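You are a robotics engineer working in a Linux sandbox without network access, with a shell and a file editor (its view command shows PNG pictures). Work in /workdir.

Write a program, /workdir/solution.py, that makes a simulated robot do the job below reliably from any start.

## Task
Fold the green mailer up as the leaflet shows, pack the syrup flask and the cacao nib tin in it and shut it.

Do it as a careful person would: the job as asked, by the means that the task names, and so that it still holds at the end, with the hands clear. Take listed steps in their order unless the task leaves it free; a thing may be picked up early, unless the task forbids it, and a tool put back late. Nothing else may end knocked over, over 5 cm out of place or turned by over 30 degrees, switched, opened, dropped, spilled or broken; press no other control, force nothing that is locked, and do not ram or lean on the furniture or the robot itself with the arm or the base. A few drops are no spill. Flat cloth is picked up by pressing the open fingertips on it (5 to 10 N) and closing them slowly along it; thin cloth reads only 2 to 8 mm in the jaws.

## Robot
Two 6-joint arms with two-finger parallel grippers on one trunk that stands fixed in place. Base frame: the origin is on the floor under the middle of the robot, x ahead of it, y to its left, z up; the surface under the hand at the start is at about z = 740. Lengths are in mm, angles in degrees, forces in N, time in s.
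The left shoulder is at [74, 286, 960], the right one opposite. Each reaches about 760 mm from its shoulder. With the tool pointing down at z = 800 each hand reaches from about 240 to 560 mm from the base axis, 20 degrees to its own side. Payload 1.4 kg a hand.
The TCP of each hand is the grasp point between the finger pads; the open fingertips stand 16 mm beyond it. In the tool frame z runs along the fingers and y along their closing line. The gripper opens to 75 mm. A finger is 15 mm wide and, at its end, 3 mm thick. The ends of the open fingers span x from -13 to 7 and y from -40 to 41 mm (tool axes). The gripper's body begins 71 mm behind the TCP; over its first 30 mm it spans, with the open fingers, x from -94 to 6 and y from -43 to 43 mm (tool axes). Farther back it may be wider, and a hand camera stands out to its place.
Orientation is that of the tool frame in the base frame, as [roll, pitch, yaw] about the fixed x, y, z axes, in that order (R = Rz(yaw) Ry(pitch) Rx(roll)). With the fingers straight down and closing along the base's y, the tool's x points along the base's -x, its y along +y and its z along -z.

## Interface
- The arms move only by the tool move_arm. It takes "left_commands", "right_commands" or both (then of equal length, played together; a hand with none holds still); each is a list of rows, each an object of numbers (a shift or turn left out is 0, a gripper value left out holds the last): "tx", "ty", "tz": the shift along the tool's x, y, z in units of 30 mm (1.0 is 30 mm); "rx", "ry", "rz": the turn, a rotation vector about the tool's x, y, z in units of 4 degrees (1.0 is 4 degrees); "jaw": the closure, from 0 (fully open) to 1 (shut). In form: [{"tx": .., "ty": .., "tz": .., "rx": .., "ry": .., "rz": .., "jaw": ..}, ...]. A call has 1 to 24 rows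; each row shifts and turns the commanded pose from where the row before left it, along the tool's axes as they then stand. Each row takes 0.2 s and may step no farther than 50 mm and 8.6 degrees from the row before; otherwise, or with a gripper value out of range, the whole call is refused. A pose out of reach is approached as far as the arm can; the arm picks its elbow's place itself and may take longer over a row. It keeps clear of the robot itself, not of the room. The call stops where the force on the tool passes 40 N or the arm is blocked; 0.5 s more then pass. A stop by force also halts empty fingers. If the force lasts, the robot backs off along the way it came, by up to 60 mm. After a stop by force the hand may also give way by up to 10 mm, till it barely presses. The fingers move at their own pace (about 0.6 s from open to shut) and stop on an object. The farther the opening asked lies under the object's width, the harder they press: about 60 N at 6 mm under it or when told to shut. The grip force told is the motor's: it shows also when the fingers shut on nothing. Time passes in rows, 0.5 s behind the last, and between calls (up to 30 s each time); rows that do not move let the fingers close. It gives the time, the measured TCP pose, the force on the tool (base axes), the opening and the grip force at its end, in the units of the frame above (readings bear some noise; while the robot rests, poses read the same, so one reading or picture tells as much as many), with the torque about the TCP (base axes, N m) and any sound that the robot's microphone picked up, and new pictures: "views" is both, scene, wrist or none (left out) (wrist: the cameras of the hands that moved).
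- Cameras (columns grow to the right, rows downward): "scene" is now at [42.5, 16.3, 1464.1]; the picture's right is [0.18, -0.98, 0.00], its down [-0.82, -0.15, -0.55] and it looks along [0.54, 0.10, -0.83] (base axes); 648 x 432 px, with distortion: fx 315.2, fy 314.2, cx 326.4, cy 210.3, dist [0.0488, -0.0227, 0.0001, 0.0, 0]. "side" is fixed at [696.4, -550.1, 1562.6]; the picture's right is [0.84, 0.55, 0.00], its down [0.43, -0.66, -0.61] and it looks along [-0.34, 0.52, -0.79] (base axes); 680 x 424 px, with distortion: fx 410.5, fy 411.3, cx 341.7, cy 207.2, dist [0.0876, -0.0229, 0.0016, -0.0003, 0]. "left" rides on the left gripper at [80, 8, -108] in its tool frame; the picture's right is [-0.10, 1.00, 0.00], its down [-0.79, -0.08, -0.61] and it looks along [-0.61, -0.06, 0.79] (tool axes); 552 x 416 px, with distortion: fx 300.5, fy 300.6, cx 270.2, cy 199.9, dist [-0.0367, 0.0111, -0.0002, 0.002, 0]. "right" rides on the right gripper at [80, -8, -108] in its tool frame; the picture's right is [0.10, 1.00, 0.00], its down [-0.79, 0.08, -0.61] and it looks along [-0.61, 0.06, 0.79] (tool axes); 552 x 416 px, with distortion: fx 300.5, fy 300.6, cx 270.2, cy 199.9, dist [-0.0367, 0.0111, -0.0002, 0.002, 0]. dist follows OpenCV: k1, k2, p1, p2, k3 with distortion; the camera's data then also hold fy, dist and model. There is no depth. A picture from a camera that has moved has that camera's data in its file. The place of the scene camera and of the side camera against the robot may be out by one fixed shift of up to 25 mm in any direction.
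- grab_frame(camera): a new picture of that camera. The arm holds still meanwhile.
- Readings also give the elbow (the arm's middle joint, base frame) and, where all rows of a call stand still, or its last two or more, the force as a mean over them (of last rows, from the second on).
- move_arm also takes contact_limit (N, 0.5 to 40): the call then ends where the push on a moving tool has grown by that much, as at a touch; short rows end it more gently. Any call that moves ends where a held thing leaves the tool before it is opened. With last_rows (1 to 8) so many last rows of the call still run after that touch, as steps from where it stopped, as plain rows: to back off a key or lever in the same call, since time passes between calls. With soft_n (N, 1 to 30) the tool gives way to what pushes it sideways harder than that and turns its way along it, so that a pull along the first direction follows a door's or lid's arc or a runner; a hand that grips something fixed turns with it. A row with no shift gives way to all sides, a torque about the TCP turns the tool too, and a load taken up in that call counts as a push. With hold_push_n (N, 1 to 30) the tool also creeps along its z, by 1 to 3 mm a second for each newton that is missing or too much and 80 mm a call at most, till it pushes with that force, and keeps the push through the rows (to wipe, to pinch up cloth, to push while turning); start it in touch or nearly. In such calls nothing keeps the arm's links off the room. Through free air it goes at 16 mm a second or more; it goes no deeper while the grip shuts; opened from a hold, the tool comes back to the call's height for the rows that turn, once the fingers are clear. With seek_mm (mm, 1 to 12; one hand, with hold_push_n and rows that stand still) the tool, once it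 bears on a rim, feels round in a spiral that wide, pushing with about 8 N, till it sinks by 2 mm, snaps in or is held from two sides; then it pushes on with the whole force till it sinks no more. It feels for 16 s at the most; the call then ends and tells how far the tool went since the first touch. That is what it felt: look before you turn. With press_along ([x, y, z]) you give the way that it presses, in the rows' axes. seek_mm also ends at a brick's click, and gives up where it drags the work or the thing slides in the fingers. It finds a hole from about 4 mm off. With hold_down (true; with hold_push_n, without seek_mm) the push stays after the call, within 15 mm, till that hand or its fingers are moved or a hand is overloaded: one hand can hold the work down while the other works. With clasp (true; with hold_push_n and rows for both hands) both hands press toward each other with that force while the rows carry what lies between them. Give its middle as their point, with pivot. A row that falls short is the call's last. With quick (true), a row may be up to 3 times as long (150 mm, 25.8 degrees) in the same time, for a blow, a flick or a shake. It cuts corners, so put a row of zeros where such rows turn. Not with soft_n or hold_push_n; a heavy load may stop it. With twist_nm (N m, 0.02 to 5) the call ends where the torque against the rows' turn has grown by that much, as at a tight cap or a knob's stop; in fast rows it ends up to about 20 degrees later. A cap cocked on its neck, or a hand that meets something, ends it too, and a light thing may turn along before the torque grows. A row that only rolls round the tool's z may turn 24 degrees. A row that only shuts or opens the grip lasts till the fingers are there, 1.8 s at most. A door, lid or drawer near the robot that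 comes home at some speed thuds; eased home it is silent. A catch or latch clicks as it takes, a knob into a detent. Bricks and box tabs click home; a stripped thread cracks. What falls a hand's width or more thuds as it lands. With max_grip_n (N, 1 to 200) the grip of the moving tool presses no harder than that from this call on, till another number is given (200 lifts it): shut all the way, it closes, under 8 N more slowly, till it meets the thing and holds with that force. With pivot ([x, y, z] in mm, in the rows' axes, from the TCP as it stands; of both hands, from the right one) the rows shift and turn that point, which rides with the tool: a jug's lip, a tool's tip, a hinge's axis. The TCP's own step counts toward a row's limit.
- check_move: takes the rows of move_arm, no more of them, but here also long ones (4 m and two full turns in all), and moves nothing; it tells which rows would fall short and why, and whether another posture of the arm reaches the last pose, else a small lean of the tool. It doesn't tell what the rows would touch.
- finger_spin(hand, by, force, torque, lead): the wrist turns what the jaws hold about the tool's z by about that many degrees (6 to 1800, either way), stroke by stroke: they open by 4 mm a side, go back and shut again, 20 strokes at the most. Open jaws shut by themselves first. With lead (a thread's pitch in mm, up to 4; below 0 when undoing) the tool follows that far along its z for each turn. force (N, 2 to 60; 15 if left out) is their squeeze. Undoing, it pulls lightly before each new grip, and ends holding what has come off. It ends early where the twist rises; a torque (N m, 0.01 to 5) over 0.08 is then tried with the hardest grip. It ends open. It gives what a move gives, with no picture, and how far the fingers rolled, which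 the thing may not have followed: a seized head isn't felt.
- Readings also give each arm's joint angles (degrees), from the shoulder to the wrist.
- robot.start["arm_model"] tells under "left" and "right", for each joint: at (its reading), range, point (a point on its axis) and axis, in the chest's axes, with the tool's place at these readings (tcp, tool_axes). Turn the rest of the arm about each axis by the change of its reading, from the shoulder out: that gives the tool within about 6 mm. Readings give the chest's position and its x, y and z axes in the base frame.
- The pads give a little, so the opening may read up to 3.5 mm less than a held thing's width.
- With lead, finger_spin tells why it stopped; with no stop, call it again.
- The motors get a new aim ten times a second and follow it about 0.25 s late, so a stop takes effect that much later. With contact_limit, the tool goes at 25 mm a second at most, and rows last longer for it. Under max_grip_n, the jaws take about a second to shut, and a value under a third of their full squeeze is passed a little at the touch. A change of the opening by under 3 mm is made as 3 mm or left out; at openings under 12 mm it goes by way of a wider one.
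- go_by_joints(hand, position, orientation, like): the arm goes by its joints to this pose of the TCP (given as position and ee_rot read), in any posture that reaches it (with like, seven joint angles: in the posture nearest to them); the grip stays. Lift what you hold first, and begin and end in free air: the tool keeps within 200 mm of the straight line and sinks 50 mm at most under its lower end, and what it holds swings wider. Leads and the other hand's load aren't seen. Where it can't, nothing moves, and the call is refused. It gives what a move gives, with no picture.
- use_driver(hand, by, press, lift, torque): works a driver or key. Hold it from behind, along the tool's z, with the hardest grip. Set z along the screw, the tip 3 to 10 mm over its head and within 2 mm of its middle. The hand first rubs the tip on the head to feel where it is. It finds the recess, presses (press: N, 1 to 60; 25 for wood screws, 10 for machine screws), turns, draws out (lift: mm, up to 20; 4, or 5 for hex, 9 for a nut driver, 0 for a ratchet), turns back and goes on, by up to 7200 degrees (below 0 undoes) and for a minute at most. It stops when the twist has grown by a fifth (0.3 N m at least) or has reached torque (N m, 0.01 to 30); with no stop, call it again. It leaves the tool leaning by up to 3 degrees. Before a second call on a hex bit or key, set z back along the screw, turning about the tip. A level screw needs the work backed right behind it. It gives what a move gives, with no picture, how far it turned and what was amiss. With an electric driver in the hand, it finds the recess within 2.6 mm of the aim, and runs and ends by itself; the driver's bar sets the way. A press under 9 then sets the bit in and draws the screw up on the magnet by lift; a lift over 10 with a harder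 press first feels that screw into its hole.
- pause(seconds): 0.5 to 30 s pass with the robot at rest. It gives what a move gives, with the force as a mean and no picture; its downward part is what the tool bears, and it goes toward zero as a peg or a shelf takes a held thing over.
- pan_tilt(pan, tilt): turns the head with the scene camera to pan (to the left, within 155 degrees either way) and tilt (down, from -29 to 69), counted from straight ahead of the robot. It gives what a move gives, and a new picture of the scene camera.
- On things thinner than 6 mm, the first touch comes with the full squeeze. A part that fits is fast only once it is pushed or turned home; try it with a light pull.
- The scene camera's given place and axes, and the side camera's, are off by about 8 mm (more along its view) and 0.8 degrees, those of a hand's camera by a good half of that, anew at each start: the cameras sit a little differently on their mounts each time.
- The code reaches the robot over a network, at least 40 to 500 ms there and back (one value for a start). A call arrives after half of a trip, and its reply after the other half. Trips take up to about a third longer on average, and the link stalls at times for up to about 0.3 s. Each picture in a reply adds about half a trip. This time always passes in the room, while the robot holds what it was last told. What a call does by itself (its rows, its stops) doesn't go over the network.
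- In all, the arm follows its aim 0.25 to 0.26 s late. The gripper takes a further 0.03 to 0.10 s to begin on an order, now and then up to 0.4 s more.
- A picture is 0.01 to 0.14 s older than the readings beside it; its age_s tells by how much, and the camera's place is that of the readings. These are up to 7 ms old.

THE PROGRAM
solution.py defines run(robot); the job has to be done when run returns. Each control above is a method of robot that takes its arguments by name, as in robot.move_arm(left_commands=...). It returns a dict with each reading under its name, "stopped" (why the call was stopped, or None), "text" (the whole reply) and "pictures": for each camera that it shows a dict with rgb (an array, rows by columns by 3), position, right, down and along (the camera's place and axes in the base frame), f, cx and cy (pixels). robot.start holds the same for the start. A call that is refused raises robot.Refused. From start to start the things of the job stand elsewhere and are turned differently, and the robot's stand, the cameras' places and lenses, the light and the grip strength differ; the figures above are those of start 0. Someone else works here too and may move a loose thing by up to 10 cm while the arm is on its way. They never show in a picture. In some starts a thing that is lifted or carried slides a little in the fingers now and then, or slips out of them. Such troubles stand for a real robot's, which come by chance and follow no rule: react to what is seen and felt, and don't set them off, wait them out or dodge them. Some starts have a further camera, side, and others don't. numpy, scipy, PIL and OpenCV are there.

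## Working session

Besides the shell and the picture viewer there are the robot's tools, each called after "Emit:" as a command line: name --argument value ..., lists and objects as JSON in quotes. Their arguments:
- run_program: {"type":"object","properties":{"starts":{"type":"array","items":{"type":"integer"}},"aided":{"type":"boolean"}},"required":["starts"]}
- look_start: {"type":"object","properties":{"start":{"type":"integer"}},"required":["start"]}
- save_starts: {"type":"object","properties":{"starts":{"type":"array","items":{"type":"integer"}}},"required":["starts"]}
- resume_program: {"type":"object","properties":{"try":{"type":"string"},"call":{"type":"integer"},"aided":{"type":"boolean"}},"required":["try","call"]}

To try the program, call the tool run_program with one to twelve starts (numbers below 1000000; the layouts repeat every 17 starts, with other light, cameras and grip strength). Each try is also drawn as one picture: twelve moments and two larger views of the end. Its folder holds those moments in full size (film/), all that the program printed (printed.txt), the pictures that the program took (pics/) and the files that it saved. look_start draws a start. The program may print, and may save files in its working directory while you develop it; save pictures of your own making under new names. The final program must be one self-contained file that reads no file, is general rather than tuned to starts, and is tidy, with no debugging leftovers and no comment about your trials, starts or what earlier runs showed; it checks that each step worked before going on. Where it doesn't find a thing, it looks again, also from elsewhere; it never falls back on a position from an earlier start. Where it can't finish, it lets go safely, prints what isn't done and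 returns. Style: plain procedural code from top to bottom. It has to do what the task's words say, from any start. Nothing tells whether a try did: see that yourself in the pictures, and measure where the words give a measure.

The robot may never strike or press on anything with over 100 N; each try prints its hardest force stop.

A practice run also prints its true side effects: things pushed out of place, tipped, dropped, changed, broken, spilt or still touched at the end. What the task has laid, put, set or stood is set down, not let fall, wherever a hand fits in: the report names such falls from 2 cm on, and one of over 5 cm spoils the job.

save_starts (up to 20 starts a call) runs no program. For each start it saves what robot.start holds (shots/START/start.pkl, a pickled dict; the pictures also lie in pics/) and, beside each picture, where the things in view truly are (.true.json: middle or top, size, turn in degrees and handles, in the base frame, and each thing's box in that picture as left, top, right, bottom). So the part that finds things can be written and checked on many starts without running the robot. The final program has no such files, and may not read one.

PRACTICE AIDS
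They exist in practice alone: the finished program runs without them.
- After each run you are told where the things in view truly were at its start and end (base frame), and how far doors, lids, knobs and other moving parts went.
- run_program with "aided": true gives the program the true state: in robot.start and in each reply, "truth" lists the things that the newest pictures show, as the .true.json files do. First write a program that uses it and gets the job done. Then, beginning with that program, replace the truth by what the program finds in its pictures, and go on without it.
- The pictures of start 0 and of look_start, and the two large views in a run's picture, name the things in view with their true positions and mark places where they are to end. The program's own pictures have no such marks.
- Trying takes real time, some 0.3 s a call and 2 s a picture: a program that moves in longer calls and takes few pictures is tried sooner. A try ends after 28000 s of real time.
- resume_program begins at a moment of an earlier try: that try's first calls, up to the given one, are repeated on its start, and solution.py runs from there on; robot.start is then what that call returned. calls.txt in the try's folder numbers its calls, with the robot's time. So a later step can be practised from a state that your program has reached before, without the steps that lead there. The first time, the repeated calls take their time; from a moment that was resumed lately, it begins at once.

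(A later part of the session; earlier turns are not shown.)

```bash
cd /workdir; cat dry.py; ls hooks; cat sew2.py; cat sm.sh st.sh
```

```text
"""python3 dry.py layout [first:last step] [frames]: run the program against a kinematic stand-in and report clearances"""
import sys,os,numpy as np,cv2,pickle,inspect
import model
from model import *
from mont import mont
np.set_printoptions(precision=0,suppress=True,linewidth=200)
lay=int(sys.argv[1]); first,lastk=[int(a) for a in (sys.argv[2] if len(sys.argv)>2 else '0:99').split(':')]
want=[int(a) for a in sys.argv[3].split(',')] if len(sys.argv)>3 and sys.argv[3] else []
FAR=int(os.environ.get("FAR",600)); ALL=os.environ.get('ALL')
G={'__name__':'dry'}; src=''.join(open(f).read() for f in ('arms.py','cams.py','mailer.py','eyes.py','job.py')); st0=pickle.load(open('shots/%d/start.pkl'%lay,'rb'))
import truth as TR
T={t['name']:t for t in TR.truth(lay)} if isinstance(TR.truth(lay),list) else TR.truth(lay)
W={n:vec(*T[n]['centre'][:2],T[n]['yaw']) for n in ('green mailer','syrup flask','cacao nib tin')}
exec(compile(src,'solution.py','exec'),G); SS=G['S']
pend={}; gaps={h:75 for h in HANDS}; now={}; frames=[]; N=[0]; last=[None]; grip=[2]
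rf=G['play']
def play(spots,*a): pend.update(spots); return rf(spots,*a)
G['play']=play
def survey(*a,**k):
    G['set_place'](SS['place'])
    for n in (*a,*k.get('scan',())): SS['folds'].setdefault(n,0)
    if inspect.stack()[1].function=='stand_end_walls': SS['folds'].update(front=SS['folds']['front']+2.5,back=SS['folds']['back']+3.5)
    return SS['folds']
def calibrate(*a): SS['place']=W['green mailer'].copy()
class V:
    green=np.zeros((432,648),np.float32)
G.update(survey=survey,fit_mailer=lambda v,p,f,**k:(p,f,0),calibrate=calibrate,find_blank=lambda:(st0['pictures']['scene'],W['green mailer'].copy()),fit_flat=lambda *a:dict(pose=(np.zeros(3),np.eye(3))),
  fingertips=lambda *a:[],view_of=lambda *a:V,drawn=lambda *a:V.green,scene_view=lambda:V,wrist_view=lambda h:V,find_item=lambda v,n:W[n].copy(),in_mailer=lambda n:n in SS['packed'])
d0=G['drag']
def drag(ways,pull):
    d0(ways,pull)
    if len(ways)==2:
        a,b=ways['left'][-1],ways['right'][-1]; SS['place']=vec(*(a+b)[:2]/2,np.degrees(np.arctan2((b-a)[1],(b-a)[0])))
    elif not SS['folds']:
        w=list(ways.values())[0]
        for n in G['ITEMS']:
            if norm(W[n][:2]-w[0][:2])<5: W[n][:2]=w[-1][:2]
G['drag']=drag
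class Fake:
    start=st0; t=0; Refused=KeyboardInterrupt
    def reply(s):
        r=dict(st0,stopped=None,text='',t=round(s.t,1)); r['heard']='click' if 'seat_wall' in [f.function for f in inspect.stack()] else None
        for h in now:
            p,R=G['commanded'](h,now[h]._replace(push=np.zeros(6))); r[h+'_position']=list(p-16*R[:,2]); r[h+'_ee_rot']=list(Rotation.from_matrix(R).as_euler('xyz',degrees=True)); r[h+'_opening']=gaps[h]
            SS['command_dry']=1
        return r
    def pause(s,**k): s.t+=k['seconds']; return s.reply()
    def __getattr__(s,n): return lambda **k: s.reply()
    def move_arm(s,**k):
        hs=[h for h in HANDS if h+'_commands' in k]; n=len(k[hs[0]+'_commands']); s.t+=.2*n+.8; N[0]+=1
        st=[f for f in inspect.stack() if f.filename=='solution.py' and f.function not in('move','play','go','go_both','near','make_up','pinches','track','insist','press_home','pinch','run','attempt','<listcomp>')]
        fn=st[0].function; off=len(''.join(open(f).read() for f in ('arms.py','cams.py','mailer.py','eyes.py')).split('\n'))-1
        for h in HANDS: now.setdefault(h,SS['aim'][h])
        for h in hs:
            for r in k[h+'_commands']:
                assert np.hypot(np.hypot(r['tx'],r['ty']),r['tz'])*30<=50 and np.hypot(np.hypot(r['rx'],r['ry']),r['rz'])*4<=8.6,(fn,r)
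        w={}; B=SS['box'] if 'box' in SS and fn!='measure_arms' else box_frame(W['green mailer']); A1=SS.get('folds',{})
        state=repr((B,A1)); still=state==last[0]; last[0]=state
        def note(key,v):
            if key not in w or v[0]<w[key][0]: w[key]=v
        items={n[:5]:cuboid(*[(-v/2,v/2) for v in G['ITEMS'][n][:2]],(0,22))@rot(2,W[n][2]).T+[*W[n][:2],740] for n in G['ITEMS'] if n not in SS['packed']}
        for i in sorted(set(range(n-1,-1,-1 if n<8 else -2))):
            for h in hs:
                now[h]=pend[h][i]; r=k[h+'_commands'][i]
                if 'jaw' in r: gaps[h]=max(75*(1-r['jaw']),52 if fn=='pick' else 8 if fn in('wrap','sink_tabs') else 2)
            act={h:arm_parts(h,(now[h].p-now[h].R@now[h].point,now[h].R),gaps[h]) for h in HANDS}
            cp={h:G['commanded'](h,now[h]) for h in HANDS}; com={h:arm_parts(h,cp[h],gaps[h]) for h in HANDS}
            box=box_parts(A1,B)
            note('hands',clearance(act['left'],act['right'],40)+(i,)); note('cmd',clearance(com['left'],com['right'],30)+(i,))
            for h in hs:
                q,m=ik(h,cp[h]); note('ik',(round(m),h[0],np.int32(q),i))
                note('plate',clearance({k:v for k,v in com[h].items() if k not in('upper',)},{'':PLATE},40)+(h[0],i))
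                big={k:v for k,v in act[h].items() if not k.endswith('.0')}
                note('table',min((round(v[:,2].min()-740,1),k,h[0],i) for k,v in big.items()))
                if fn not in('pick','pack'): note('item',clearance(big,items,25)+(h[0],i))
            for h in HANDS:
                big={k:v for k,v in act[h].items() if not k.endswith('.0')}
                if i==n-1 or still: note('box'+h[0],clearance(big,box,15)+(i,))
        note("far",(-round(max(v[:,0].max() for v in box.values()))*(fn.startswith("fold_") or fn.startswith("crease")),)); note('boxitem',clearance(box,items,25)); note('boxplate',clearance(box,{'':PLATE},25))
        lim=dict(hands=25,cmd=15,ik=10,plate=15,table=5,boxl=4,boxr=4,far=-FAR,item=15,boxitem=15,boxplate=20)
        o=['| %s %s'%(k,' '.join(str(x) for x in v)) for k,v in w.items() if v[0]<lim[k]]
        if o or ALL: print(N[0],'t%.0f'%s.t,fn,st[0].lineno-off,''.join(h[0] for h in hs),n,*o)
        if N[0] in want:
            g=[(act['left'],(200,140,90)),(act['right'],(90,140,220)),(box,(90,190,90)),(items,(60,60,160)),({'':PLATE},(120,120,120))]; L=B[0]+[0,0,70]; zoom=float(os.environ.get('Z',750))
            for e in ((-700,0,330),(-80,-750,200),(-60,0,900)):
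                im=render(g[:4] if e[0]<-500 else g,L+e,L,(440,360),zoom); cv2.putText(im,str(N[0]),(4,16),0,.6,(0,0,0)); frames.append(im)
        return s.reply()
at0=G['attempt']; K=[0]
PRE={3:((350,0,-90),{}),4:((368,5,-90),dict(front=71,back=56))}
PRE[5]=PRE[4]
PRE[6]=((368,0,-90),{'front':55,'back':55,'left front ear':80,'left back ear':80})
PRE[7]=((368,0,-90),{**PRE[6][1],'right front ear':80,'right back ear':80})
PRE[8]=((368,0,-90),{**PRE[7][1],'right wall':62,'back':46})
PRE[9]=((368,0,-90),{**PRE[7][1],'front':88,'back':88,**{'right '+k:90 for k in('wall','top','lining','front ear','back ear')}})
PRE[10]=((368,0,-90),{'front':90,'back':90,**{h+' '+k:90 for h in HANDS for k in('wall','top','lining','front ear','back ear')}})
PRE[11]=PRE[12]=PRE[10]
PRE[13]=((385,0,-90),{**PRE[10][1],'left wing':93,'right wing':93})
PRE[14]=((385,0,-90),{**PRE[13][1],'tuck':60,'lid':0})
def attempt(step,*a):
    k=K[0]; K[0]+=1
    if k<first or k>lastk: return True
    if k==first and k>0:
        G['set_place'](PRE[k][0] if k in PRE else W['green mailer']); SS['folds']=dict(PRE[k][1]) if k in PRE else {}; SS['limit']=float(os.environ.get('LIM',660))
        if os.environ.get('P'): G['set_place'](eval(os.environ['P']))
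        if k>2:
            for n,s in zip(G['ITEMS'],(1,-1)): W[n][:2]=400,430*s
        if k>10: SS['packed']=list(G['ITEMS'])[:k-10]
        for h in HANDS: now[h]=SS['aim'][h]=spot((vec(290,340*side(h),935),DOWN)); SS['command'][h]=G['commanded'](h,now[h])
        SS['reply']=SS['robot'].reply()
    r=step(*a); print('==',k,step.__name__,*a,r,'t%.0f'%SS['robot'].t,'calls',N[0],SS['place']); return True
G['attempt']=attempt
G['tip']=lambda h:(now[h].p-now[h].R@now[h].point,now[h].R) if h in now else G['corrected'](h,G['reading'](h))
G['run'](Fake())
if frames: mont(frames,'v/a.png',3)
lid13.py
nocheck.py
slip13.py
import re,sys,glob,numpy as np
def yend(a,e): a,e=np.radians([a,e]); return 56.5+51.5*np.cos(a)-53*np.sin(a)*np.sin(e)
for f in sorted(sum((glob.glob('runs/%s_start*/out.txt'%r) for r in sys.argv[1:]),[])):
    tr={}; out=None; pend=None
    for l in open(f):
        for k,v in re.findall(r'\b(back|front|Lbe|Lfe)=(-?\d+)',l.split('|')[-1]): tr[k]=int(v)
        m=re.search(r'stand_end_walls:(\d+) l\((-?\d+) (-?\d+) (-?\d+)\).*F\((-?\d+) (-?\d+) (-?\d+)\) o(\d+) roll (\S+)/',l)
        if m:
            x,y,z,F,g,r=int(m[2]),int(m[3]),int(m[4]),int(m[7]),int(m[8]),float(m[9])
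            if z>90:
                if out: print(out)
                out='%s y%d'%(f[5:8]+f[14:-8],y); n=0
            elif z<78: pend=(x,y,z,F,g,r)
            if z<78 and g>70: out+=' T[x%d y%d z%d F%d r%.0f b%d f%d d%.0f/%.0f]'%(x,y,z,F,r,tr['back'],tr['front'],y+g/2-yend(tr['back'],tr['Lbe']),g/2-y-yend(tr['front'],tr['Lfe']))
        m=re.search(r'SURVEY stand_end_walls.*back \d+/(\d+) front \d+/(\d+)',l)
        if m:
            b,fr=int(m[1]),int(m[2]); x,y,z,F,g,r=pend; n+=1
            if n<=4: out+=' [g%d x%d z%d F%d r%.0f b%d f%d d%.0f/%.0f]'%(g,x,z,F,r,b,fr,y+g/2-yend(b,tr['Lbe']),g/2-y-yend(fr,tr['Lfe']))
        if 'RESULT 8' in l: print(out,l.split()[4]); out=None
    if out: print(out)
#!/bin/bash
for d in runs/$1_start*; do echo "--- ${d#*start}: $(grep -E '^== STAGE' $d/out.txt | awk '{printf "%s:%s ", $3, $(NF-4)}') $(awk '/^== STAGE/{s=$3} /WITHDRAW/{$1="";printf "[%s%s] ",s,substr($0,1,45)} /^== RESULT/{if($5!="True")printf "[%s %s] ",s,$5} /SHORT|CRASH/{printf "[%s %s %s] ",s,$3,"SHORT/CRASH"}' $d/out.txt)"; done
#!/bin/bash
# st.sh run first last [width]
awk -v a="== STAGE $2 " -v b="== STAGE $(( $3 + 1 )) " 'index($0,a){p=1} index($0,b){p=0} p{print}' runs/$1/out.txt | sed 's/stand_end_walls/sew/; s/amiss/am/; s/cpu [0-9.]*//; s/  */ /g' | cut -c1-${4:-175}
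```

```bash
cd /workdir; python3 sew2.py 050 051 052 | cut -c1-260; diff <(sed -n '/^def stand_end_walls/,/^def wrapping/p' bak/050/job.py) <(sed -n '/^def stand_end_walls/,/^def wrapping/p' job.py); sed -n '/^def stand_end_walls/,/^def wrapping/p' runs/051_start171/solution.py 2>/dev/null; ls runs/051* | head -30
```

```text
050102 y-1 T[x-76 y0 z68 F8 r1 b67 f70 d9/13] [g46 x-76 z64 F14 r-0 b74 f79 d2/9] [g32 x-75 z57 F12 r-4 b71 f89 d-11/15] [g26 x-74 z53 F13 r-10 b64 f92 d-19/11]
050102 y7 T[x-74 y10 z69 F10 r2 b64 f70 d15/3] [g46 x-73 z64 F13 r0 b82 f71 d15/-4]
050102 y4 T[x-73 y4 z70 F9 r1 b64 f70 d9/9] [g46 x-72 z64 F14 r0 b79 f76 d9/4] [g33 x-71 z62 F14 r6 b79 f86 d12/-1] [g25 x-70 z59 F14 r2 b84 f85 d7/0] [g21 x-69 z58 F15 r4 b85 f87 d9/-3] True
050129 y5 T[x-74 y6 z69 F8 r2 b63 f70 d10/7] [g45 x-73 z65 F15 r1 b77 f73 d10/-4] [g32 x-72 z62 F17 r5 b80 f80 d10/-5] [g24 x-70 z60 F15 r8 b83 f83 d10/-7] [g21 x-69 z59 F15 r10 b85 f83 d11/-9]
050129 y3 T[x-76 y3 z69 F12 r1 b65 f70 d10/10] [g45 x-75 z64 F14 r0 b78 f75 d8/3] [g32 x-73 z62 F16 r6 b80 f84 d8/1] [g24 x-72 z60 F15 r7 b84 f85 d8/-2] [g20 x-71 z59 F14 r10 b85 f86 d9/-4] True
050137 y8 T[x-74 y12 z71 F10 r3 b60 f70 d13/1] [g46 x-72 z67 F14 r2 b78 f70 d14/-8]
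050137 y2 T[x-71 y7 z72 F9 r2 b64 f68 d13/4] [g46 x-71 z68 F14 r3 b76 f72 d11/-5]
050137 y0 T[x-73 y1 z72 F11 r1 b64 f70 d7/12] [g45 x-72 z67 F14 r2 b77 f80 d7/8] [g32 x-72 z64 F16 r4 b82 f85 d9/4] [g28 x-70 z62 F17 r3 b84 f85 d8/3] [g21 x-69 z61 F18 r4 b87 f87 d7/1] True
050140 y4 T[x-74 y4 z71 F9 r1 b66 f71 d11/10] [g45 x-73 z67 F13 r1 b80 f78 d12/3] [g32 x-72 z64 F16 r5 b82 f86 d10/3] [g28 x-72 z62 F13 r3 b85 f85 d9/2] [g24 x-72 z61 F15 r5 b87 f87 d11/-0] True
050142 y4 T[x-74 y5 z70 F11 r1 b64 f70 d10/8] [g45 x-72 z66 F14 r1 b79 f75 d13/-2] [g32 x-71 z64 F14 r7 b81 f83 d14/-5] [g25 x-70 z61 F16 r7 b85 f85 d13/-5] [g21 x-68 z61 F15 r10 b86 f86 d14/-8] True
050143 y5 T[x-71 y7 z72 F10 r2 b64 f70 d12/6] [g46 x-71 z69 F14 r2 b78 f72 d15/-7]
050143 y2 T[x-71 y5 z72 F12 r2 b66 f70 d13/8] [g46 x-69 z69 F14 r1 b79 f72 d12/-3]
050143 y0 T[x-73 y1 z72 F10 r2 b66 f70 d9/12] [g45 x-71 z68 F14 r1 b79 f82 d10/9] [g32 x-69 z66 F17 r2 b82 f88 d8/8] [g29 x-69 z63 F16 r-2 b86 f87 d6/9] True
050144 y6 T[x-73 y10 z68 F10 r3 b63 f70 d15/3] [g46 x-73 z63 F14 r1 b80 f68 d14/-9]
050144 y2 T[x-72 y3 z69 F9 r2 b66 f68 d11/8] [g45 x-73 z63 F12 r1 b79 f75 d10/2]
050144 y0 T[x-73 y-2 z68 F8 r1 b66 f70 d6/15] [g46 x-74 z63 F13 r1 b78 f80 d8/10] [g33 x-72 z60 F15 r3 b81 f86 d7/6] [g26 x-71 z57 F14 r1 b85 f87 d5/7] True
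050148 y3 T[x-72 y9 z71 F12 r2 b61 f70 d11/4] [g46 x-71 z66 F15 r1 b76 f72 d10/-4] [g32 x-70 z63 F16 r4 b80 f79 d11/-6] [g24 x-70 z60 F16 r6 b84 f82 d10/-6] [g24 x-69 z60 F16 r8 b83 f83 d10/-6]
050148 y3 T[x-73 y3 z70 F10 r1 b64 f70 d9/10] [g45 x-72 z66 F14 r1 b78 f72 d10/-3]
050148 y1 T[x-72 y3 z70 F10 r2 b64 f70 d9/10] [g45 x-72 z65 F14 r0 b78 f76 d8/4] [g32 x-71 z63 F15 r7 b80 f86 d9/2] [g24 x-70 z60 F15 r4 b85 f85 d7/1] [g20 x-69 z59 F16 r5 b87 f87 d9/-1] True
050149 y6 T[x-73 y5 z70 F9 r2 b64 f69 d11/7] [g46 x-73 z67 F13 r2 b77 f72 d11/-4]
050149 y5 T[x-74 y1 z70 F9 r2 b64 f69 d7/11] [g46 x-73 z66 F14 r1 b78 f75 d7/4]
050149 y0 T[x-75 y-2 z70 F9 r1 b66 f70 d6/15] [g45 x-74 z65 F13 r0 b77 f82 d3/14] [g32 x-73 z62 F15 r1 b81 f88 d2/11] [g27 x-72 z61 F14 r-2 b84 f88 d0/12] True
050150 y10 T[x-73 y15 z73 F9 r3 b62 f71 d18/-1] [g46 x-72 z70 F14 r2 b79 f71 d19/-11]
050150 y2 T[x-72 y8 z73 F9 r3 b65 f71 d15/6] [g45 x-72 z69 F16 r2 b78 f74 d14/-4]
050150 y0 T[x-75 y2 z72 F9 r2 b65 f71 d9/12] [g45 x-74 z68 F14 r1 b77 f82 d8/9] [g32 x-73 z65 F17 r1 b82 f87 d10/5] [g28 x-72 z63 F17 r-2 b85 f87 d9/5] True
050151 y5 T[x-72 y8 z70 F8 r2 b62 f72 d11/7] [g46 x-72 z65 F15 r2 b78 f69 d10/-6]
050151 y1 T[x-72 y2 z70 F9 r1 b64 f69 d8/10] [g45 x-72 z66 F15 r2 b76 f76 d8/2] [g32 x-69 z63 F15 r5 b80 f80 d8/-2] [g24 x-69 z60 F14 r6 b84 f82 d8/-4] [g20 x-68 z59 F14 r10 b85 f84 d9/-6]
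050151 y1 T[x-74 y5 z70 F9 r2 b63 f72 d9/10] [g45 x-72 z66 F15 r2 b75 f74 d7/-1]
050151 y-1 T[x-72 y1 z71 F9 r1 b63 f72 d5/14] [g46 x-72 z66 F14 r2 b74 f76 d6/2] [g32 x-70 z63 F15 r4 b80 f80 d7/-1] [g24 x-69 z60 F14 r6 b83 f82 d6/-3] [g24 x-67 z60 F14 r10 b82 f84 d7/-3]
050152 y6 T[x-75 y7 z70 F9 r1 b64 f70 d12/6] [g46 x-74 z66 F15 r1 b77 f74 d11/-2] [g32 x-72 z63 F16 r4 b82 f80 d11/-4] [g24 x-70 z61 F15 r6 b84 f84 d10/-5] [g20 x-69 z60 F14 r10 b85 f86 d11/-6] True
051102 y2 T[x-75 y1 z70 F9 r2 b64 f68 d7/10] T[x-82 y-37 z54 F14 r-10 b71 f42 d-23/15] [g46 x-102 z7 F2 r-9 b71 f55 d-49/29]
051149 y0 T[x-75 y2 z71 F10 r2 b65 f70 d9/11] T[x-76 y5 z70 F18 r2 b63 f72 d9/10] [g45 x-76 z64 F18 r2 b78 f81 d7/8] [g36 x-75 z62 F20 r2 b82 f84 d6/8] [g27 x-74 z60 F20 r3 b86 f88 d6/6] True
051171 y3 T[x-73 y4 z71 F9 r2 b66 f72 d12/11] T[x-74 y8 z69 F15 r3 b62 f77 d11/12] [g46 x-73 z66 F19 r4 b76 f77 d12/-1] [g34 x-71 z64 F19 r3 b83 f77 d12/-5] [g26 x-70 z62 F17 r8 b84 f82 d12/-6] [g21 x-69 z59 F15 r12 b86 f84 d11/-7]
051171 y-2 T[x-72 y0 z72 F10 r3 b66 f72 d8/15] T[x-73 y1 z70 F18 r1 b66 f72 d9/14] [g46 x-72 z65 F18 r3 b76 f83 d7/11] [g34 x-71 z62 F18 r-2 b85 f83 d7/9] [g29 x-71 z61 F19 r-0 b86 f87 d7/8] True
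051172 y-1 T[x-73 y3 z71 F11 r2 b64 f70 d8/10] T[x-75 y5 z68 F17 r2 b64 f70 d10/8] [g46 x-74 z63 F18 r3 b76 f83 d10/8] [g35 x-73 z60 F18 r-4 b85 f83 d8/8] [g30 x-73 z60 F19 r-4 b86 f86 d9/7] True
051173 y-1 T[x-76 y3 z69 F11 r2 b64 f70 d8/10] T[x-78 y5 z65 F18 r2 b64 f72 d10/10] [g45 x-77 z60 F18 r2 b78 f83 d9/9] [g37 x-76 z58 F18 r-2 b84 f84 d9/9] [g29 x-76 z56 F18 r-1 b86 f89 d8/9] True
051174 y2 T[x-74 y3 z71 F10 r2 b65 f70 d9/9] T[x-73 y2 z72 F19 r1 b65 f70 d8/10] [g45 x-73 z67 F19 r1 b77 f83 d7/10] [g36 x-73 z64 F19 r-2 b82 f84 d5/10] [g27 x-73 z61 F18 r-4 b86 f89 d3/11] True
051175 y2 T[x-74 y2 z72 F10 r3 b65 f71 d8/12] T[x-75 y7 z72 F18 r2 b65 f71 d13/7] [g46 x-75 z66 F19 r2 b77 f84 d11/9] [g36 x-74 z63 F20 r-4 b85 f85 d11/9] [g32 x-73 z63 F21 r-4 b87 f87 d12/7] True
051176 y2 T[x-74 y5 z72 F10 r2 b64 f70 d10/8] T[x-75 y6 z71 F19 r2 b64 f70 d11/7] [g45 x-74 z66 F19 r2 b78 f82 d12/6] [g36 x-73 z64 F18 r-1 b83 f84 d10/6] [g29 x-72 z62 F19 r-2 b86 f87 d9/6] True
051181 y2 T[x-72 y3 z72 F10 r1 b64 f70 d8/10] T[x-73 y4 z73 F21 r1 b64 f70 d9/9] [g45 x-72 z68 F20 r1 b76 f83 d9/7] [g36 x-71 z66 F21 r-5 b84 f83 d8/8] [g26 x-70 z63 F20 r-5 b86 f89 d7/7] [g28 x-70 z64 F21 r-7 b87 f87 d7/8] True
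051184 y0 T[x-76 y4 z71 F7 r2 b64 f70 d10/9] T[x-76 y5 z69 F18 r2 b64 f70 d10/7] [g46 x-75 z65 F19 r1 b76 f83 d9/9] [g36 x-75 z62 F18 r-5 b83 f83 d7/9] [g26 x-75 z58 F18 r-7 b84 f88 d2/10] [g26 x-74 z58 F18 r-12 b87 f86 d3/10] True
051186 y0 T[x-75 y-1 z70 F9 r1 b64 f70 d4/14] T[x-75 y3 z70 F9 r1 b64 f70 d8/10] T[x-74 y3 z69 F19 r1 b64 f70 d8/10] [g45 x-74 z64 F18 r0 b78 f80 d8/7] [g37 x-75 z61 F19 r-1 b82 f84 d7/8] [g27 x-74 z58 F20 r-1 b86 f88 d6/7] True
052102 y1 T[x-77 y4 z70 F9 r2 b64 f70 d10/9] [g44 x-78 z61 F15 r1 b64 f85 d-1/5]
052102 y3 T[x-77 y5 z69 F9 r2 b64 f70 d11/8] [g45 x-79 z62 F18 r-0 b76 f77 d9/2] [g33 x-79 z59 F16 r-0 b79 f82 d6/1] [g29 x-77 z57 F16 r-3 b82 f84 d5/3] [g17 x-77 z54 F16 r-6 b84 f89 d1/2] True
052151 y2 T[x-75 y3 z72 F9 r3 b64 f72 d8/12]
052151 y1 T[x-74 y5 z71 F11 r3 b64 f75 d11/13] [g45 x-73 z65 F19 r4 b78 f69 d8/-5]
052151 y-3 T[x-74 y-1 z73 F9 r3 b64 f69 d5/12] [g45 x-75 z66 F19 r6 b71 f78 d4/1] [g36 x-72 z65 F19 r0 b79 f76 d5/-1] [g26 x-71 z62 F18 r3 b83 f80 d5/-3] [g18 x-70 z60 F17 r8 b86 f84 d5/-3] True
052177 y-1 T[x-73 y1 z72 F11 r2 b65 f70 d8/12] [g44 x-71 z68 F18 r2 b73 f83 d3/10] [g36 x-71 z64 F19 r-7 b83 f81 d2/12] [g28 x-71 z62 F18 r-7 b82 f86 d-1/11] [g21 x-71 z58 F18 r-11 b83 f90 d-7/14]
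052177 y3 T[x-73 y6 z72 F9 r2 b65 f70 d13/7] [g45 x-72 z67 F17 r3 b79 f78 d12/3] [g36 x-71 z66 F19 r4 b82 f82 d13/-0] [g28 x-70 z63 F17 r8 b84 f87 d12/1] True
052178 y0 T[x-75 y0 z69 F10 r2 b64 f70 d5/12] T[x-76 y5 z69 F9 r2 b64 f70 d10/7] [g45 x-77 z61 F18 r1 b77 f78 d8/4] [g37 x-77 z58 F18 r1 b81 f82 d8/5] [g25 x-76 z55 F18 r1 b86 f87 d7/4] True
052179 y2 T[x-74 y4 z72 F10 r2 b65 f70 d11/9] [g45 x-74 z65 F18 r2 b76 f83 d7/9] [g36 x-73 z62 F18 r-5 b84 f82 d5/10] [g28 x-73 z61 F20 r-5 b85 f87 d4/8] True
052180 y0 T[x-76 y1 z69 F11 r1 b64 f70 d6/12] [g45 x-76 z64 F18 r0 b72 f83 d1/11] [g34 x-74 z60 F18 r-10 b82 f82 d-2/13] [g26 x-74 z57 F18 r-13 b80 f89 d-7/14] [g23 x-74 z56 F18 r-12 b79 f92 d-4/10]
052180 y5 T[x-76 y5 z69 F10 r2 b64 f70 d10/8] [g45 x-76 z63 F18 r1 b78 f80 d9/6] [g36 x-74 z61 F20 r-1 b83 f83 d10/5] [g26 x-74 z59 F20 r-1 b87 f87 d10/3] True
052182 y0 T[x-75 y-1 z71 F10 r1 b64 f70 d4/14] T[x-76 y6 z71 F9 r2 b64 f70 d11/7] [g48 x-75 z65 F18 r2 b77 f77 d10/4] [g34 x-74 z62 F18 r1 b84 f83 d10/4] [g30 x-74 z61 F18 r2 b86 f85 d11/3] [g24 x-73 z58 F19 r3 b88 f88 d9/4] True
052183 y3 T[x-74 y6 z71 F9 r3 b65 f73 d13/11] T[x-74 y3 z71 F9 r3 b65 f70 d10/10] [g44 x-74 z65 F16 r2 b76 f82 d8/7] [g36 x-74 z62 F19 r-2 b83 f83 d6/9] [g26 x-74 z59 F18 r-2 b86 f88 d5/8] True
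052185 y0 T[x-73 y4 z72 F11 r3 b64 f74 d9/13]
052185 y0 T[x-72 y5 z72 F9 r3 b62 f75 d8/14]
052185 y-1 T[x-72 y4 z72 F8 r3 b64 f74 d9/14]
052185 y-1 T[x-71 y3 z72 F8 r3 b64 f73 d8/14]
052186 y2 T[x-76 y2 z70 F10 r1 b64 f70 d8/11] [g45 x-75 z63 F17 r-1 b74 f80 d1/10] [g37 x-75 z60 F18 r-6 b79 f81 d-1/11] [g25 x-75 z56 F17 r-8 b78 f89 d-8/13] [g22 x-75 z53 F15 r-12 b64 f92 d-23/11]
052186 y6 T[x-75 y6 z69 F8 r2 b64 f70 d12/7] [g48 x-76 z63 F20 r1 b77 f76 d10/3] [g33 x-75 z60 F18 r3 b83 f83 d11/1] [g26 x-75 z57 F17 r6 b86 f87 d10/2] True
052187 y1 T[x-73 y3 z71 F9 r2 b64 f68 d8/7] [g45 x-74 z64 F15 r1 b64 f84 d-0/4]
052187 y6 T[x-74 y6 z71 F7 r2 b64 f70 d12/7] [g45 x-74 z64 F16 r1 b79 f79 d14/2] [g37 x-74 z62 F18 r2 b81 f84 d13/2] [g27 x-74 z60 F18 r2 b85 f88 d13/0] True
052190 y3 T[x-74 y6 z71 F7 r2 b64 f70 d12/7] [g46 x-74 z64 F16 r2 b76 f80 d10/4] [g36 x-73 z62 F19 r-2 b84 f82 d11/5] [g26 x-73 z59 F19 r-2 b87 f87 d10/3] True
13c13,16
<     go('left', rail('left', 72, 70, 17, y=y, roll=2.5), step=6, rest=1)
---
>     go('left', *(rail('left', 72, 69, down, y=y, roll=2.5) for down in (11, 13, 15, 17)), gap=63, gradual=True)
>     if abs(local(here('left'))[0][1] - S['rail']) > 11:
>         lift_rails()
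>         raise Setback('the end walls have given way')
def stand_end_walls():
    """Both left fingers press on the tops of the left ears and close till both end walls are nearly upright:
    any farther, and a lining lands on them; less far, and it lands on the ears. The lower finger raises its wall
    the more, so a roll of the hand evens them out."""
    y = S['rail'] - 3
    go('left', rail('left', 120, 125, yaw=-60), rail('left', 72, 98, y=y), gap=75)
    for k in range(3):
        go('left', *(rail('left', 72, z, down, y=y, roll=2.5) for z, down in ((82, 0), (75, 0), (70, 8))), step=6)
        miss = local(here('left'))[0][1] - S['rail']
        if abs(miss) < 2.6 or k == 2:
            break
        y -= .8 * miss
    go('left', rail('left', 72, 70, 17, y=y, roll=2.5), step=6, rest=1)
    S['folds'].update(front=82, back=80)
    gap, rise = 46, -1.2
    for k in range(7):
        x, z = np.interp(gap, [20, 50], [69, 72]), np.interp(gap, [20, 50], [58.5, 66])
        goal = rail('left', x, z, 17, 1.5, y - .4 * (rise + 1.2), roll=np.clip(-57 * rise / (gap + 6), -11, 11))
        go('left', goal, step=.8, gap=gap, gradual=True, rest=1)
        folds = survey(scan=ENDS)
        back, front = (folds[end] - S['upright'] for end in ENDS)
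        if max(abs(back), abs(front)) < 1.8 or back < -18 or front < -13:
            break
        gap = np.clip(gap + max(-8 if k else -11, .95 * (front + back)), 19, 50)
        rise = np.clip(rise + .6 * (front - back), -7, 7)
    if max(abs(back), abs(front)) > 2.7:
        lift_rails()
        S['rail'] = np.clip(S['rail'] + np.clip(.5 * (front - back), -4, 4), -3, 11)
        raise Setback('the end walls do not stand upright')


def wrapping(hand, lean, x, z, inward=0, down=0, gap=58):
runs/051_start102:
calls.txt
film
film.png
out.txt
pics
printed.txt
rec.pkl
s0.state
s1.state
s2.state
s3.state
s4.state
s5.state
s6.state
s7.state
s8.state
solution.py

runs/051_start149:
calls.txt
film
film.png
out.txt
pics
printed.txt
rec.pkl
s0.state
s1.state
s10.state
```

```bash
cd /workdir; sed -n '/^def stand_end_walls/,/^def wrapping/p' runs/051_start171/solution.py; ./st.sh 052_start185 8 8 200 | head -60; ./st.sh 051_start102 8 8 200 | head -40
```

```text
def stand_end_walls():
    """Both left fingers press on the tops of the left ears and close till both end walls are nearly upright:
    any farther, and a lining lands on them; less far, and it lands on the ears. The lower finger raises its wall
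    the more, so a roll of the hand evens them out."""
    y = S['rail'] - 3
    go('left', rail('left', 120, 125, yaw=-60), rail('left', 72, 98, y=y), gap=75)
    for k in range(3):
        go('left', *(rail('left', 72, z, down, y=y, roll=2.5) for z, down in ((82, 0), (75, 0), (70, 8))), step=6)
        miss = local(here('left'))[0][1] - S['rail']
        if abs(miss) < 2.6 or k == 2:
            break
        y -= .8 * miss
    go('left', rail('left', 72, 70, 17, y=y, roll=2.5), step=6, rest=1)
    S['folds'].update(front=82, back=80)
    gap, rise = 46, -1.2
    for k in range(7):
        x, z = np.interp(gap, [20, 50], [69, 72]), np.interp(gap, [20, 50], [58.5, 66])
        goal = rail('left', x, z, 17, 1.5, y - .4 * (rise + 1.2), roll=np.clip(-57 * rise / (gap + 6), -11, 11))
        go('left', goal, step=.8, gap=gap, gradual=True, rest=1)
        folds = survey(scan=ENDS)
        back, front = (folds[end] - S['upright'] for end in ENDS)
        if max(abs(back), abs(front)) < 1.8 or back < -18 or front < -13:
            break
        gap = np.clip(gap + max(-8 if k else -11, .95 * (front + back)), 19, 50)
        rise = np.clip(rise + .6 * (front - back), -7, 7)
    if max(abs(back), abs(front)) > 2.7:
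        lift_rails()
        S['rail'] = np.clip(S['rail'] + np.clip(.5 * (front - back), -4, 4), -3, 11)
        raise Setback('the end walls do not stand upright')


def wrapping(hand, lean, x, z, inward=0, down=0, gap=58):
== STAGE 8 close_right_wall call 128 t 298.2 real 1140
129 SURVEY close_right_wall:618 (378 6 -89) true (387 12 741 -88 0) am 0.00 back 43/44 front 54/54 Rwal 59/60 Rtop 0/-1 Rlin 0/-1 Lbe 83/81 Lfe 88/86 | 
130 t305 hold:385 r(39 -8 42) lag(2 -1 -2) F(1 -1 1) o30 | 
131 t308 hold:386 r(27 -3 6) lag(11 -1 -3) F(-1 2 16) o30 | 
132 t311 close_right_wall:629 l(-121 1 128) lag(1 -1 -3) F(-1 3 0) o30 | 
133 t312 draw_wall:475 l(-75 61 102) lag(1 3 -2) F(0 0 1) o24 | 
134 t314 draw_wall:476 l(-76 66 73) lag(2 -2 -3) F(-1 0 5) o24 | back=41
135 t316 draw_wall:477 l(-74 15 63) lag(0 11 3) F(0 -2 6) o24 | Lbe=84 back=84
136 t318 draw_wall:479 l(-76 11 94) lag(1 3 3) F(0 0 -1) o24 | Lbe=81 back=64
137 t319 draw_wall:475 l(-73 -50 101) lag(-1 0 -1) F(0 1 -2) o24 | 
138 t321 draw_wall:476 l(-74 -44 73) lag(0 -6 -3) F(-1 2 4) o24 | Lfe=89 front=59
139 t323 draw_wall:477 l(-74 -20 66) lag(0 -6 0) F(0 1 4) o24 | front=79
140 t325 draw_wall:479 l(-75 -23 98) lag(0 4 2) F(1 0 -1) o24 | front=70
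141 t327 unhold:392 r(51 -26 148) lag(-1 -1 2) F(0 0 -2) o30 | 
142 t329 close_right_wall:634 r(214 -16 164) lag(1 2 1) F(-1 -2 0) o30 | 
143 SURVEY close_right_wall:635 (379 6 -89) true (387 12 741 -88 0) am 0.00 back 64/64 front 69/70 | 
144 t333 sew:499 l(-72 0 101) lag(0 0 -3) F(-1 2 0) o75 roll 0.5/0.0 | 
145 t336 sew:501 l(-73 4 72) lag(1 -4 -2) F(0 2 11) o74 roll 2.6/2.5 | box=(387 12 742 -88 0) front=74
146 t337 sew:506 l(-74 14 68) lag(2 -14 1) F(-1 0 17) o63 roll 6.9/2.5 | Lfe=86 front=84
147 t339 lift_rails:490 l(-73 13 72) lag(-1 1 0) F(1 -1 2) o63 | box=(387 12 741 -88 0) Lfe=84 front=70 Lbe=85 back=62
148 t341 lift_rails:491 l(-120 -3 123) lag(0 3 2) F(0 0 -1) o63 | Lbe=81
 WITHDRAW the end walls have given way
150 
151 t343 withdraw:896 l(-116 -5 126) lag(-1 0 0) F(-1 0 -1) o63 | 
152 t344 withdraw:897 l(-116 -5 126) lag(-1 0 0) F(0 0 0) o63 | 
153 t346 withdraw:898 l(-159 -8 178) lag(-1 3 4) F(0 0 -1) o63 | 
154 t346 withdraw:899 l(-159 -8 178) lag(-2 3 4) F(0 0 -1) o63 | 
155 t350 withdraw:901 l(-334 -82 194) lag(-2 1 1) F(0 1 1) o63 | 
156 t351 withdraw:896 r(193 -22 185) lag(0 -1 -1) F(0 0 0) o30 | 
157 t352 withdraw:897 r(193 -22 185) lag(0 -1 -1) F(0 -1 0) o30 | 
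158 t354 withdraw:898 r(234 -34 234) lag(2 3 5) F(-1 0 -1) o30 | 
159 t354 withdraw:899 r(234 -34 234) lag(2 3 5) F(0 0 -1) o30 | 
160 t357 withdraw:901 r(344 -96 194) lag(0 0 1) F(0 -1 0) o30 | 
161 SURVEY close_right_wall:618 (380 5 -89) true (387 12 741 -88 0) am 0.00 back 63/62 front 67/70 Rwal 55/60 Rtop 4/-1 Rlin 3/-1 Lbe 83/81 Lfe 84/84 | 
162 t363 sew:499 l(-72 0 99) lag(0 0 -1) F(0 0 0) o75 roll 0.5/0.0 | 
163 t365 sew:501 l(-72 5 72) lag(0 -5 -2) F(-1 2 9) o75 roll 3.4/2.5 | box=(387 12 742 -88 0) front=75
164 t367 sew:506 l(-76 14 68) lag(4 -14 1) F(1 0 16) o63 roll 7.6/2.5 | Lfe=81 front=84 back=58
165 t369 lift_rails:490 l(-76 13 73) lag(0 2 -1) F(0 -1 2) o63 | box=(387 12 742 -88 1) front=70 Lbe=83
166 t371 lift_rails:491 l(-120 -4 121) lag(0 4 4) F(0 -1 -2) o63 | box=(387 12 741 -88 0) Lbe=81
 WITHDRAW the end walls have given way
168 
169 t372 withdraw:896 l(-117 -8 124) lag(0 1 0) F(0 0 0) o63 | 
170 t374 withdraw:897 l(-117 -8 124) lag(0 1 0) F(0 1 -1) o63 | 
171 t375 withdraw:898 l(-160 -13 176) lag(0 8 5) F(-1 1 -2) o63 | 
172 t376 withdraw:899 l(-160 -13 176) lag(-1 7 5) F(0 -1 -1) o63 | 
173 t379 withdraw:901 l(-335 -81 193) lag(-1 0 2) F(1 0 -1) o63 | 
174 SURVEY close_right_wall:618 (380 5 -89) true (387 12 741 -88 0) am 0.00 back 59/58 front 68/70 Rwal 55/59 Rtop -1/-1 Rlin 7/-1 Lbe 83/81 Lfe 79/80 | 
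175 t385 hold:385 r(39 -7 42) lag(2 -2 -2) F(0 -2 1) o30 | 
176 t388 hold:386 r(28 -3 6) lag(10 -1 -3) F(1 1 17) o30 | 
177 t391 sweep_ear:408 l(-126 -43 43) lag(1 -2 -1) F(0 0 1) o0 | 
178 t393 sweep_ear:409 l(-100 -43 42) lag(0 2 -1) F(0 -1 1) o0 | Lfe=87
179 t395 sweep_ear:414 l(-59 -64 31) lag(1 5 0) F(-1 1 1) o0 | Lfe=168 front=55
180 t396 sweep_ear:414 l(-59 -62 30) lag(1 8 1) F(0 2 0) o0 | Lfe=165
181 t399 sweep_ear:415 l(-198 -24 79) lag(-2 4 1) F(0 -1 0) o0 | Lfe=94
182 SURVEY close_right_wall:628 (379 5 -89) true (387 12 741 -88 0) am 0.00 back 58/58 front 57/55 Lbe 84/81 Lfe 94/94 | 
183 t401 close_right_wall:629 l(-120 -2 123) lag(0 2 2) F(0 1 0) o0 | 
184 t403 draw_wall:475 l(-74 41 101) lag(0 5 -1) F(0 -2 1) o24 | 
185 t405 draw_wall:476 l(-74 48 73) lag(0 -2 -3) F(-1 1 4) o24 | back=55
186 t407 draw_wall:477 l(-73 15 64) lag(-1 11 2) F(-1 -1 7) o24 | Lbe=84 back=83 lid=-2
187 t409 draw_wall:479 l(-73 10 95) lag(0 5 3) F(0 2 0) o24 | Lbe=81 back=64
== STAGE 8 close_right_wall call 134 t 294.8 real 1193
135 SURVEY close_right_wall:608 (378 8 -89) true (376 2 741 -90 0) am 0.00 back 43/44 front 54/54 Rwal 58/59 Rtop -4/-1 Rlin 4/-1 Lbe 75/73 Lfe 80/78 | 
136 t301 hold:380 r(38 -10 46) lag(4 0 -6) F(0 0 1) o30 | 
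137 t304 hold:381 r(37 -3 11) lag(1 0 -8) F(1 -1 23) o30 | 
138 t308 sweep_ear:403 l(-126 46 41) lag(1 -1 1) F(-1 -3 0) o0 | 
139 t309 sweep_ear:404 l(-99 39 40) lag(-1 3 1) F(0 1 -1) o0 | Lbe=88
140 t311 sweep_ear:409 l(-61 59 32) lag(3 0 -1) F(0 -3 1) o0 | Lbe=153 back=40
141 t314 sweep_ear:410 l(-201 18 79) lag(1 2 1) F(0 1 0) o0 | Lbe=84 back=45
142 SURVEY close_right_wall:618 (379 8 -89) true (376 2 741 -90 0) am 0.00 back 43/45 front 54/54 Lbe 87/84 Lfe 77/78 | 
143 t316 sweep_ear:403 l(-127 -43 43) lag(2 -2 -1) F(0 0 1) o0 | 
144 t317 sweep_ear:404 l(-101 -41 43) lag(1 0 -2) F(0 -1 -1) o0 | Lfe=84
145 t319 sweep_ear:409 l(-60 -63 30) lag(2 4 0) F(-1 2 1) o0 | Lfe=168 front=52
146 t322 sweep_ear:410 l(-199 -21 80) lag(-1 1 0) F(1 -2 1) o0 | Lfe=89 front=54
147 SURVEY close_right_wall:618 (379 8 -89) true (376 2 741 -90 0) am 0.00 back 43/45 front 54/54 Lbe 87/84 Lfe 92/89 | 
148 t325 close_right_wall:619 l(-123 -1 122) lag(3 1 3) F(0 0 -1) o0 | 
149 t326 draw_wall:470 l(-78 64 102) lag(4 0 -2) F(0 1 0) o24 | 
150 t328 draw_wall:471 l(-77 66 71) lag(3 -2 -1) F(-1 0 4) o24 | back=43
151 t330 draw_wall:472 l(-76 17 61) lag(2 9 5) F(0 1 3) o24 | Lbe=88 back=86
152 t332 draw_wall:474 l(-76 11 92) lag(1 5 3) F(0 0 0) o24 | Lbe=84 back=64
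153 t332 draw_wall:470 l(-76 -48 101) lag(2 -1 -1) F(0 1 -1) o24 | 
154 t334 draw_wall:471 l(-75 -46 73) lag(1 -3 -3) F(-1 0 4) o24 | Lfe=93 front=56
155 t335 draw_wall:472 l(-76 -22 65) lag(2 -4 1) F(0 1 4) o24 | front=76
156 t337 draw_wall:474 l(-77 -28 97) lag(1 6 3) F(0 1 -1) o24 | Lfe=89 front=70
157 t339 unhold:387 r(52 -24 149) lag(-2 -3 1) F(1 0 -1) o30 | 
158 t342 close_right_wall:624 r(217 -12 164) lag(-2 -2 1) F(-1 0 0) o30 | 
159 SURVEY close_right_wall:625 (378 8 -89) true (376 2 741 -90 0) am 0.00 back 63/64 front 71/70 | 
160 t345 sew:494 l(-73 2 101) lag(1 -2 -3) F(-1 1 0) o75 roll 0.1/0.0 | 
161 t347 sew:496 l(-75 1 70) lag(3 -1 0) F(-1 0 9) o75 roll 1.5/2.5 | box=(376 2 742 -90 0) Lfe=91 front=68
162 t349 sew:501 l(-82 -37 54) lag(10 37 16) F(0 -3 14) o75 roll -9.5/2.5 | box=(375 2 747 -91 6) Lfe=87 back=71 front=42
163 t351 sew:507 l(-102 -49 7) lag(31 49 58) F(0 -2 2) o46 roll -9.4/1.3 | box=(392 -58 791 -131 60) Rwal=56 Lfe=84 front=55
165 SURVEY sew:508 (378 8 -89) true (392 -58 791 -131 60) am 0.27 back 80/71 front 82/55 | 
 WITHDRAW the mailer is not seen as expected
167 
168 t358 withdraw:886 l(-98 -47 10) lag(0 -1 0) F(0 1 0) o46 | 
169 t359 withdraw:887 l(-99 -47 10) lag(1 -1 0) F(1 0 0) o46 | 
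170 t361 withdraw:888 l(-133 -47 73) lag(1 2 1) F(1 0 -1) o46 | back=60
171 t362 withdraw:889 l(-134 -49 162) lag(2 5 3) F(0 0 -1) o46 | 
172 t366 withdraw:891 l(-333 -83 193) lag(0 0 2) F(1 -1 -1) o46 | 
173 t367 withdraw:886 r(197 -18 184) lag(-1 0 0) F(0 0 1) o30 | 
174 t368 withdraw:887 r(197 -18 184) lag(-1 0 0) F(-1 -1 1) o30 | 
```

```bash
cd /workdir; for d in runs/051_start* runs/052_start*; do echo "-- ${d#runs/}"; grep -E 'stand_end_walls:[0-9]+ l' $d/out.txt | awk '{o=0; for(i=1;i<=NF;i++) if($i ~ /^o[0-9]+$/) o=substr($i,2)+0; if(o>55) print}' | grep -v ' \(9[0-9]\|10[0-9]\)) lag' | sed 's/^[0-9]* t[0-9]* stand_end_walls:[0-9]* //; s/box=([^)]*)//' | cut -c1-110 | head -4; done
```

```text
-- 051_start102
l(-75 1 70) lag(3 -1 0) F(-1 0 9) o75 roll 1.5/2.5 |  Lfe=91 front=68
l(-82 -37 54) lag(10 37 16) F(0 -3 14) o75 roll -9.5/2.5 |  Lfe=87 back=71 front=42
-- 051_start149
l(-75 2 71) lag(3 -2 -1) F(-1 2 10) o75 roll 2.0/2.5 | 
l(-76 5 70) lag(4 -5 0) F(0 2 18) o74 roll 2.4/2.5 |  back=63 front=72
-- 051_start151
-- 051_start171
l(-73 4 71) lag(1 -4 -1) F(0 3 9) o75 roll 2.1/2.5 |  front=72
l(-74 8 69) lag(2 -8 1) F(1 3 15) o74 roll 3.0/2.5 | back=62 front=77
l(-72 0 72) lag(0 -4 -2) F(-1 1 10) o75 roll 2.6/2.5 |  front=72
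l(-73 1 70) lag(1 -5 0) F(1 3 18) o75 roll 1.2/2.5 | 
-- 051_start172
l(-73 3 71) lag(1 -3 -1) F(-1 1 11) o74 roll 2.2/2.5 | 
l(-75 5 68) lag(3 -5 2) F(0 3 17) o74 roll 2.2/2.5 |  Lfe=88
-- 051_start173
l(-76 3 69) lag(4 -3 1) F(0 2 11) o75 roll 2.0/2.5 | 
l(-78 5 65) lag(6 -5 5) F(0 0 18) o75 roll 1.7/2.5 | Lfe=86 front=72
-- 051_start174
l(-74 3 71) lag(2 -3 -1) F(-1 2 10) o74 roll 1.5/2.5 | 
l(-73 2 72) lag(1 -2 -2) F(-1 2 19) o74 roll 0.9/2.5 | 
-- 051_start175
l(-74 2 72) lag(2 -2 -2) F(-1 2 10) o74 roll 2.6/2.5 | 
l(-75 7 72) lag(3 -7 -2) F(1 1 18) o74 roll 2.0/2.5 | Lfe=91
-- 051_start176
l(-74 5 72) lag(2 -5 -2) F(1 1 10) o75 roll 2.4/2.5 | 
l(-75 6 71) lag(3 -6 -1) F(0 3 19) o74 roll 2.2/2.5 | 
-- 051_start181
l(-72 3 72) lag(0 -3 -2) F(1 1 10) o74 roll 1.4/2.5 | 
l(-73 4 73) lag(1 -4 -3) F(-1 1 21) o74 roll 1.1/2.5 | 
-- 051_start184
l(-76 4 71) lag(4 -4 -1) F(0 2 7) o75 roll 1.6/2.5 | 
l(-76 5 69) lag(4 -5 1) F(0 1 18) o74 roll 1.9/2.5 | 
-- 051_start186
l(-75 -1 70) lag(3 1 0) F(1 1 9) o74 roll 0.9/2.5 | 
l(-75 3 70) lag(3 0 0) F(0 2 9) o74 roll 1.1/2.5 | 
l(-74 3 69) lag(2 0 1) F(0 2 19) o74 roll 0.9/2.5 | 
-- 052_start102
l(-77 4 70) lag(5 -4 0) F(-1 1 9) o75 roll 1.8/2.5 | 
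l(-79 3 65) lag(7 -3 4) F(0 3 17) o62 roll 0.6/2.5 |  back=70
l(-77 5 69) lag(5 -1 1) F(-1 3 9) o75 roll 2.2/2.5 | 
l(-80 9 66) lag(8 -5 3) F(0 1 17) o63 roll 2.1/2.5 | back=71 front=72
-- 052_start151
l(-75 3 72) lag(3 -3 -2) F(-1 3 9) o75 roll 2.6/2.5 |  front=72
l(-77 15 67) lag(5 -15 2) F(-1 0 17) o63 roll 7.3/2.5 | Lfe=82 front=85 back=60
l(-74 5 71) lag(2 -5 -1) F(-1 1 11) o75 roll 3.0/2.5 |  front=75
l(-76 12 68) lag(4 -12 1) F(0 1 16) o63 roll 6.8/2.5 |  Lfe=80 front=83
-- 052_start177
l(-73 1 72) lag(1 -1 -2) F(-1 1 11) o75 roll 2.0/2.5 | 
l(-73 2 70) lag(1 -2 -1) F(1 2 18) o63 roll 1.7/2.5 | front=75
l(-73 6 72) lag(1 -3 -2) F(0 0 9) o75 roll 2.5/2.5 | 
l(-73 8 70) lag(1 -5 -1) F(0 2 18) o63 roll 3.8/2.5 |  back=69 front=76
-- 052_start178
l(-75 0 69) lag(3 0 1) F(-2 1 10) o74 roll 1.6/2.5 | 
l(-76 5 69) lag(4 -3 1) F(-1 2 9) o74 roll 2.2/2.5 | 
l(-78 7 64) lag(6 -5 5) F(0 1 18) o63 roll 3.0/2.5 | back=67 front=74
-- 052_start179
l(-74 4 72) lag(2 -4 -2) F(0 2 10) o75 roll 2.3/2.5 | 
l(-74 3 68) lag(2 -3 1) F(1 1 19) o62 roll 1.8/2.5 | back=68 front=76
-- 052_start180
l(-76 1 69) lag(4 -1 1) F(-2 3 11) o75 roll 1.1/2.5 | 
l(-76 1 67) lag(4 -1 2) F(0 -1 20) o62 roll 0.2/2.5 | front=75 back=67
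l(-76 5 69) lag(4 -1 1) F(-1 1 10) o75 roll 1.6/2.5 | 
l(-76 7 66) lag(4 -3 3) F(0 -1 19) o63 roll 2.5/2.5 |  front=77 back=68
-- 052_start182
l(-75 -1 71) lag(3 1 -1) F(0 1 10) o74 roll 1.4/2.5 | 
l(-76 6 71) lag(4 -2 -1) F(0 3 9) o74 roll 2.3/2.5 | 
l(-76 7 68) lag(4 -3 1) F(0 1 16) o62 roll 2.8/2.5 | back=69 front=74
-- 052_start183
l(-74 6 71) lag(2 -6 -1) F(-1 1 9) o75 roll 2.7/2.5 |  front=73
l(-74 3 71) lag(2 -5 -1) F(-1 1 9) o75 roll 2.8/2.5 | Lfe=89 front=70
l(-74 4 67) lag(2 -7 2) F(0 3 17) o62 roll 2.9/2.5 | back=67 front=77
-- 052_start185
l(-73 4 72) lag(1 -4 -2) F(0 2 11) o74 roll 2.6/2.5 |  front=74
l(-74 14 68) lag(2 -14 1) F(-1 0 17) o63 roll 6.9/2.5 | Lfe=86 front=84
l(-72 5 72) lag(0 -5 -2) F(-1 2 9) o75 roll 3.4/2.5 |  front=75
l(-76 14 68) lag(4 -14 1) F(1 0 16) o63 roll 7.6/2.5 | Lfe=81 front=84 back=58
-- 052_start186
l(-76 2 70) lag(4 -2 0) F(0 0 10) o75 roll 1.3/2.5 |  Lfe=87
l(-76 -2 65) lag(4 2 4) F(0 2 18) o62 roll 0.0/2.5 | back=67 front=74
l(-75 6 69) lag(3 -2 1) F(0 3 8) o75 roll 2.0/2.5 | 
l(-76 7 66) lag(4 -3 3) F(0 2 17) o62 roll 2.1/2.5 |  back=69 front=74
-- 052_start187
l(-73 3 71) lag(1 -3 -1) F(-1 1 9) o74 roll 2.1/2.5 |  front=68
l(-75 4 68) lag(3 -4 1) F(0 3 17) o63 roll 1.6/2.5 |  back=68 front=71
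l(-74 6 71) lag(2 -2 -1) F(-1 0 7) o75 roll 2.5/2.5 | 
l(-75 10 68) lag(3 -6 1) F(0 1 18) o62 roll 3.1/2.5 | back=70 front=74
-- 052_start190
l(-74 6 71) lag(2 -6 -1) F(-1 0 7) o75 roll 2.5/2.5 | 
l(-76 7 67) lag(4 -7 2) F(-2 0 20) o63 roll 3.0/2.5 |  back=67 front=76
```

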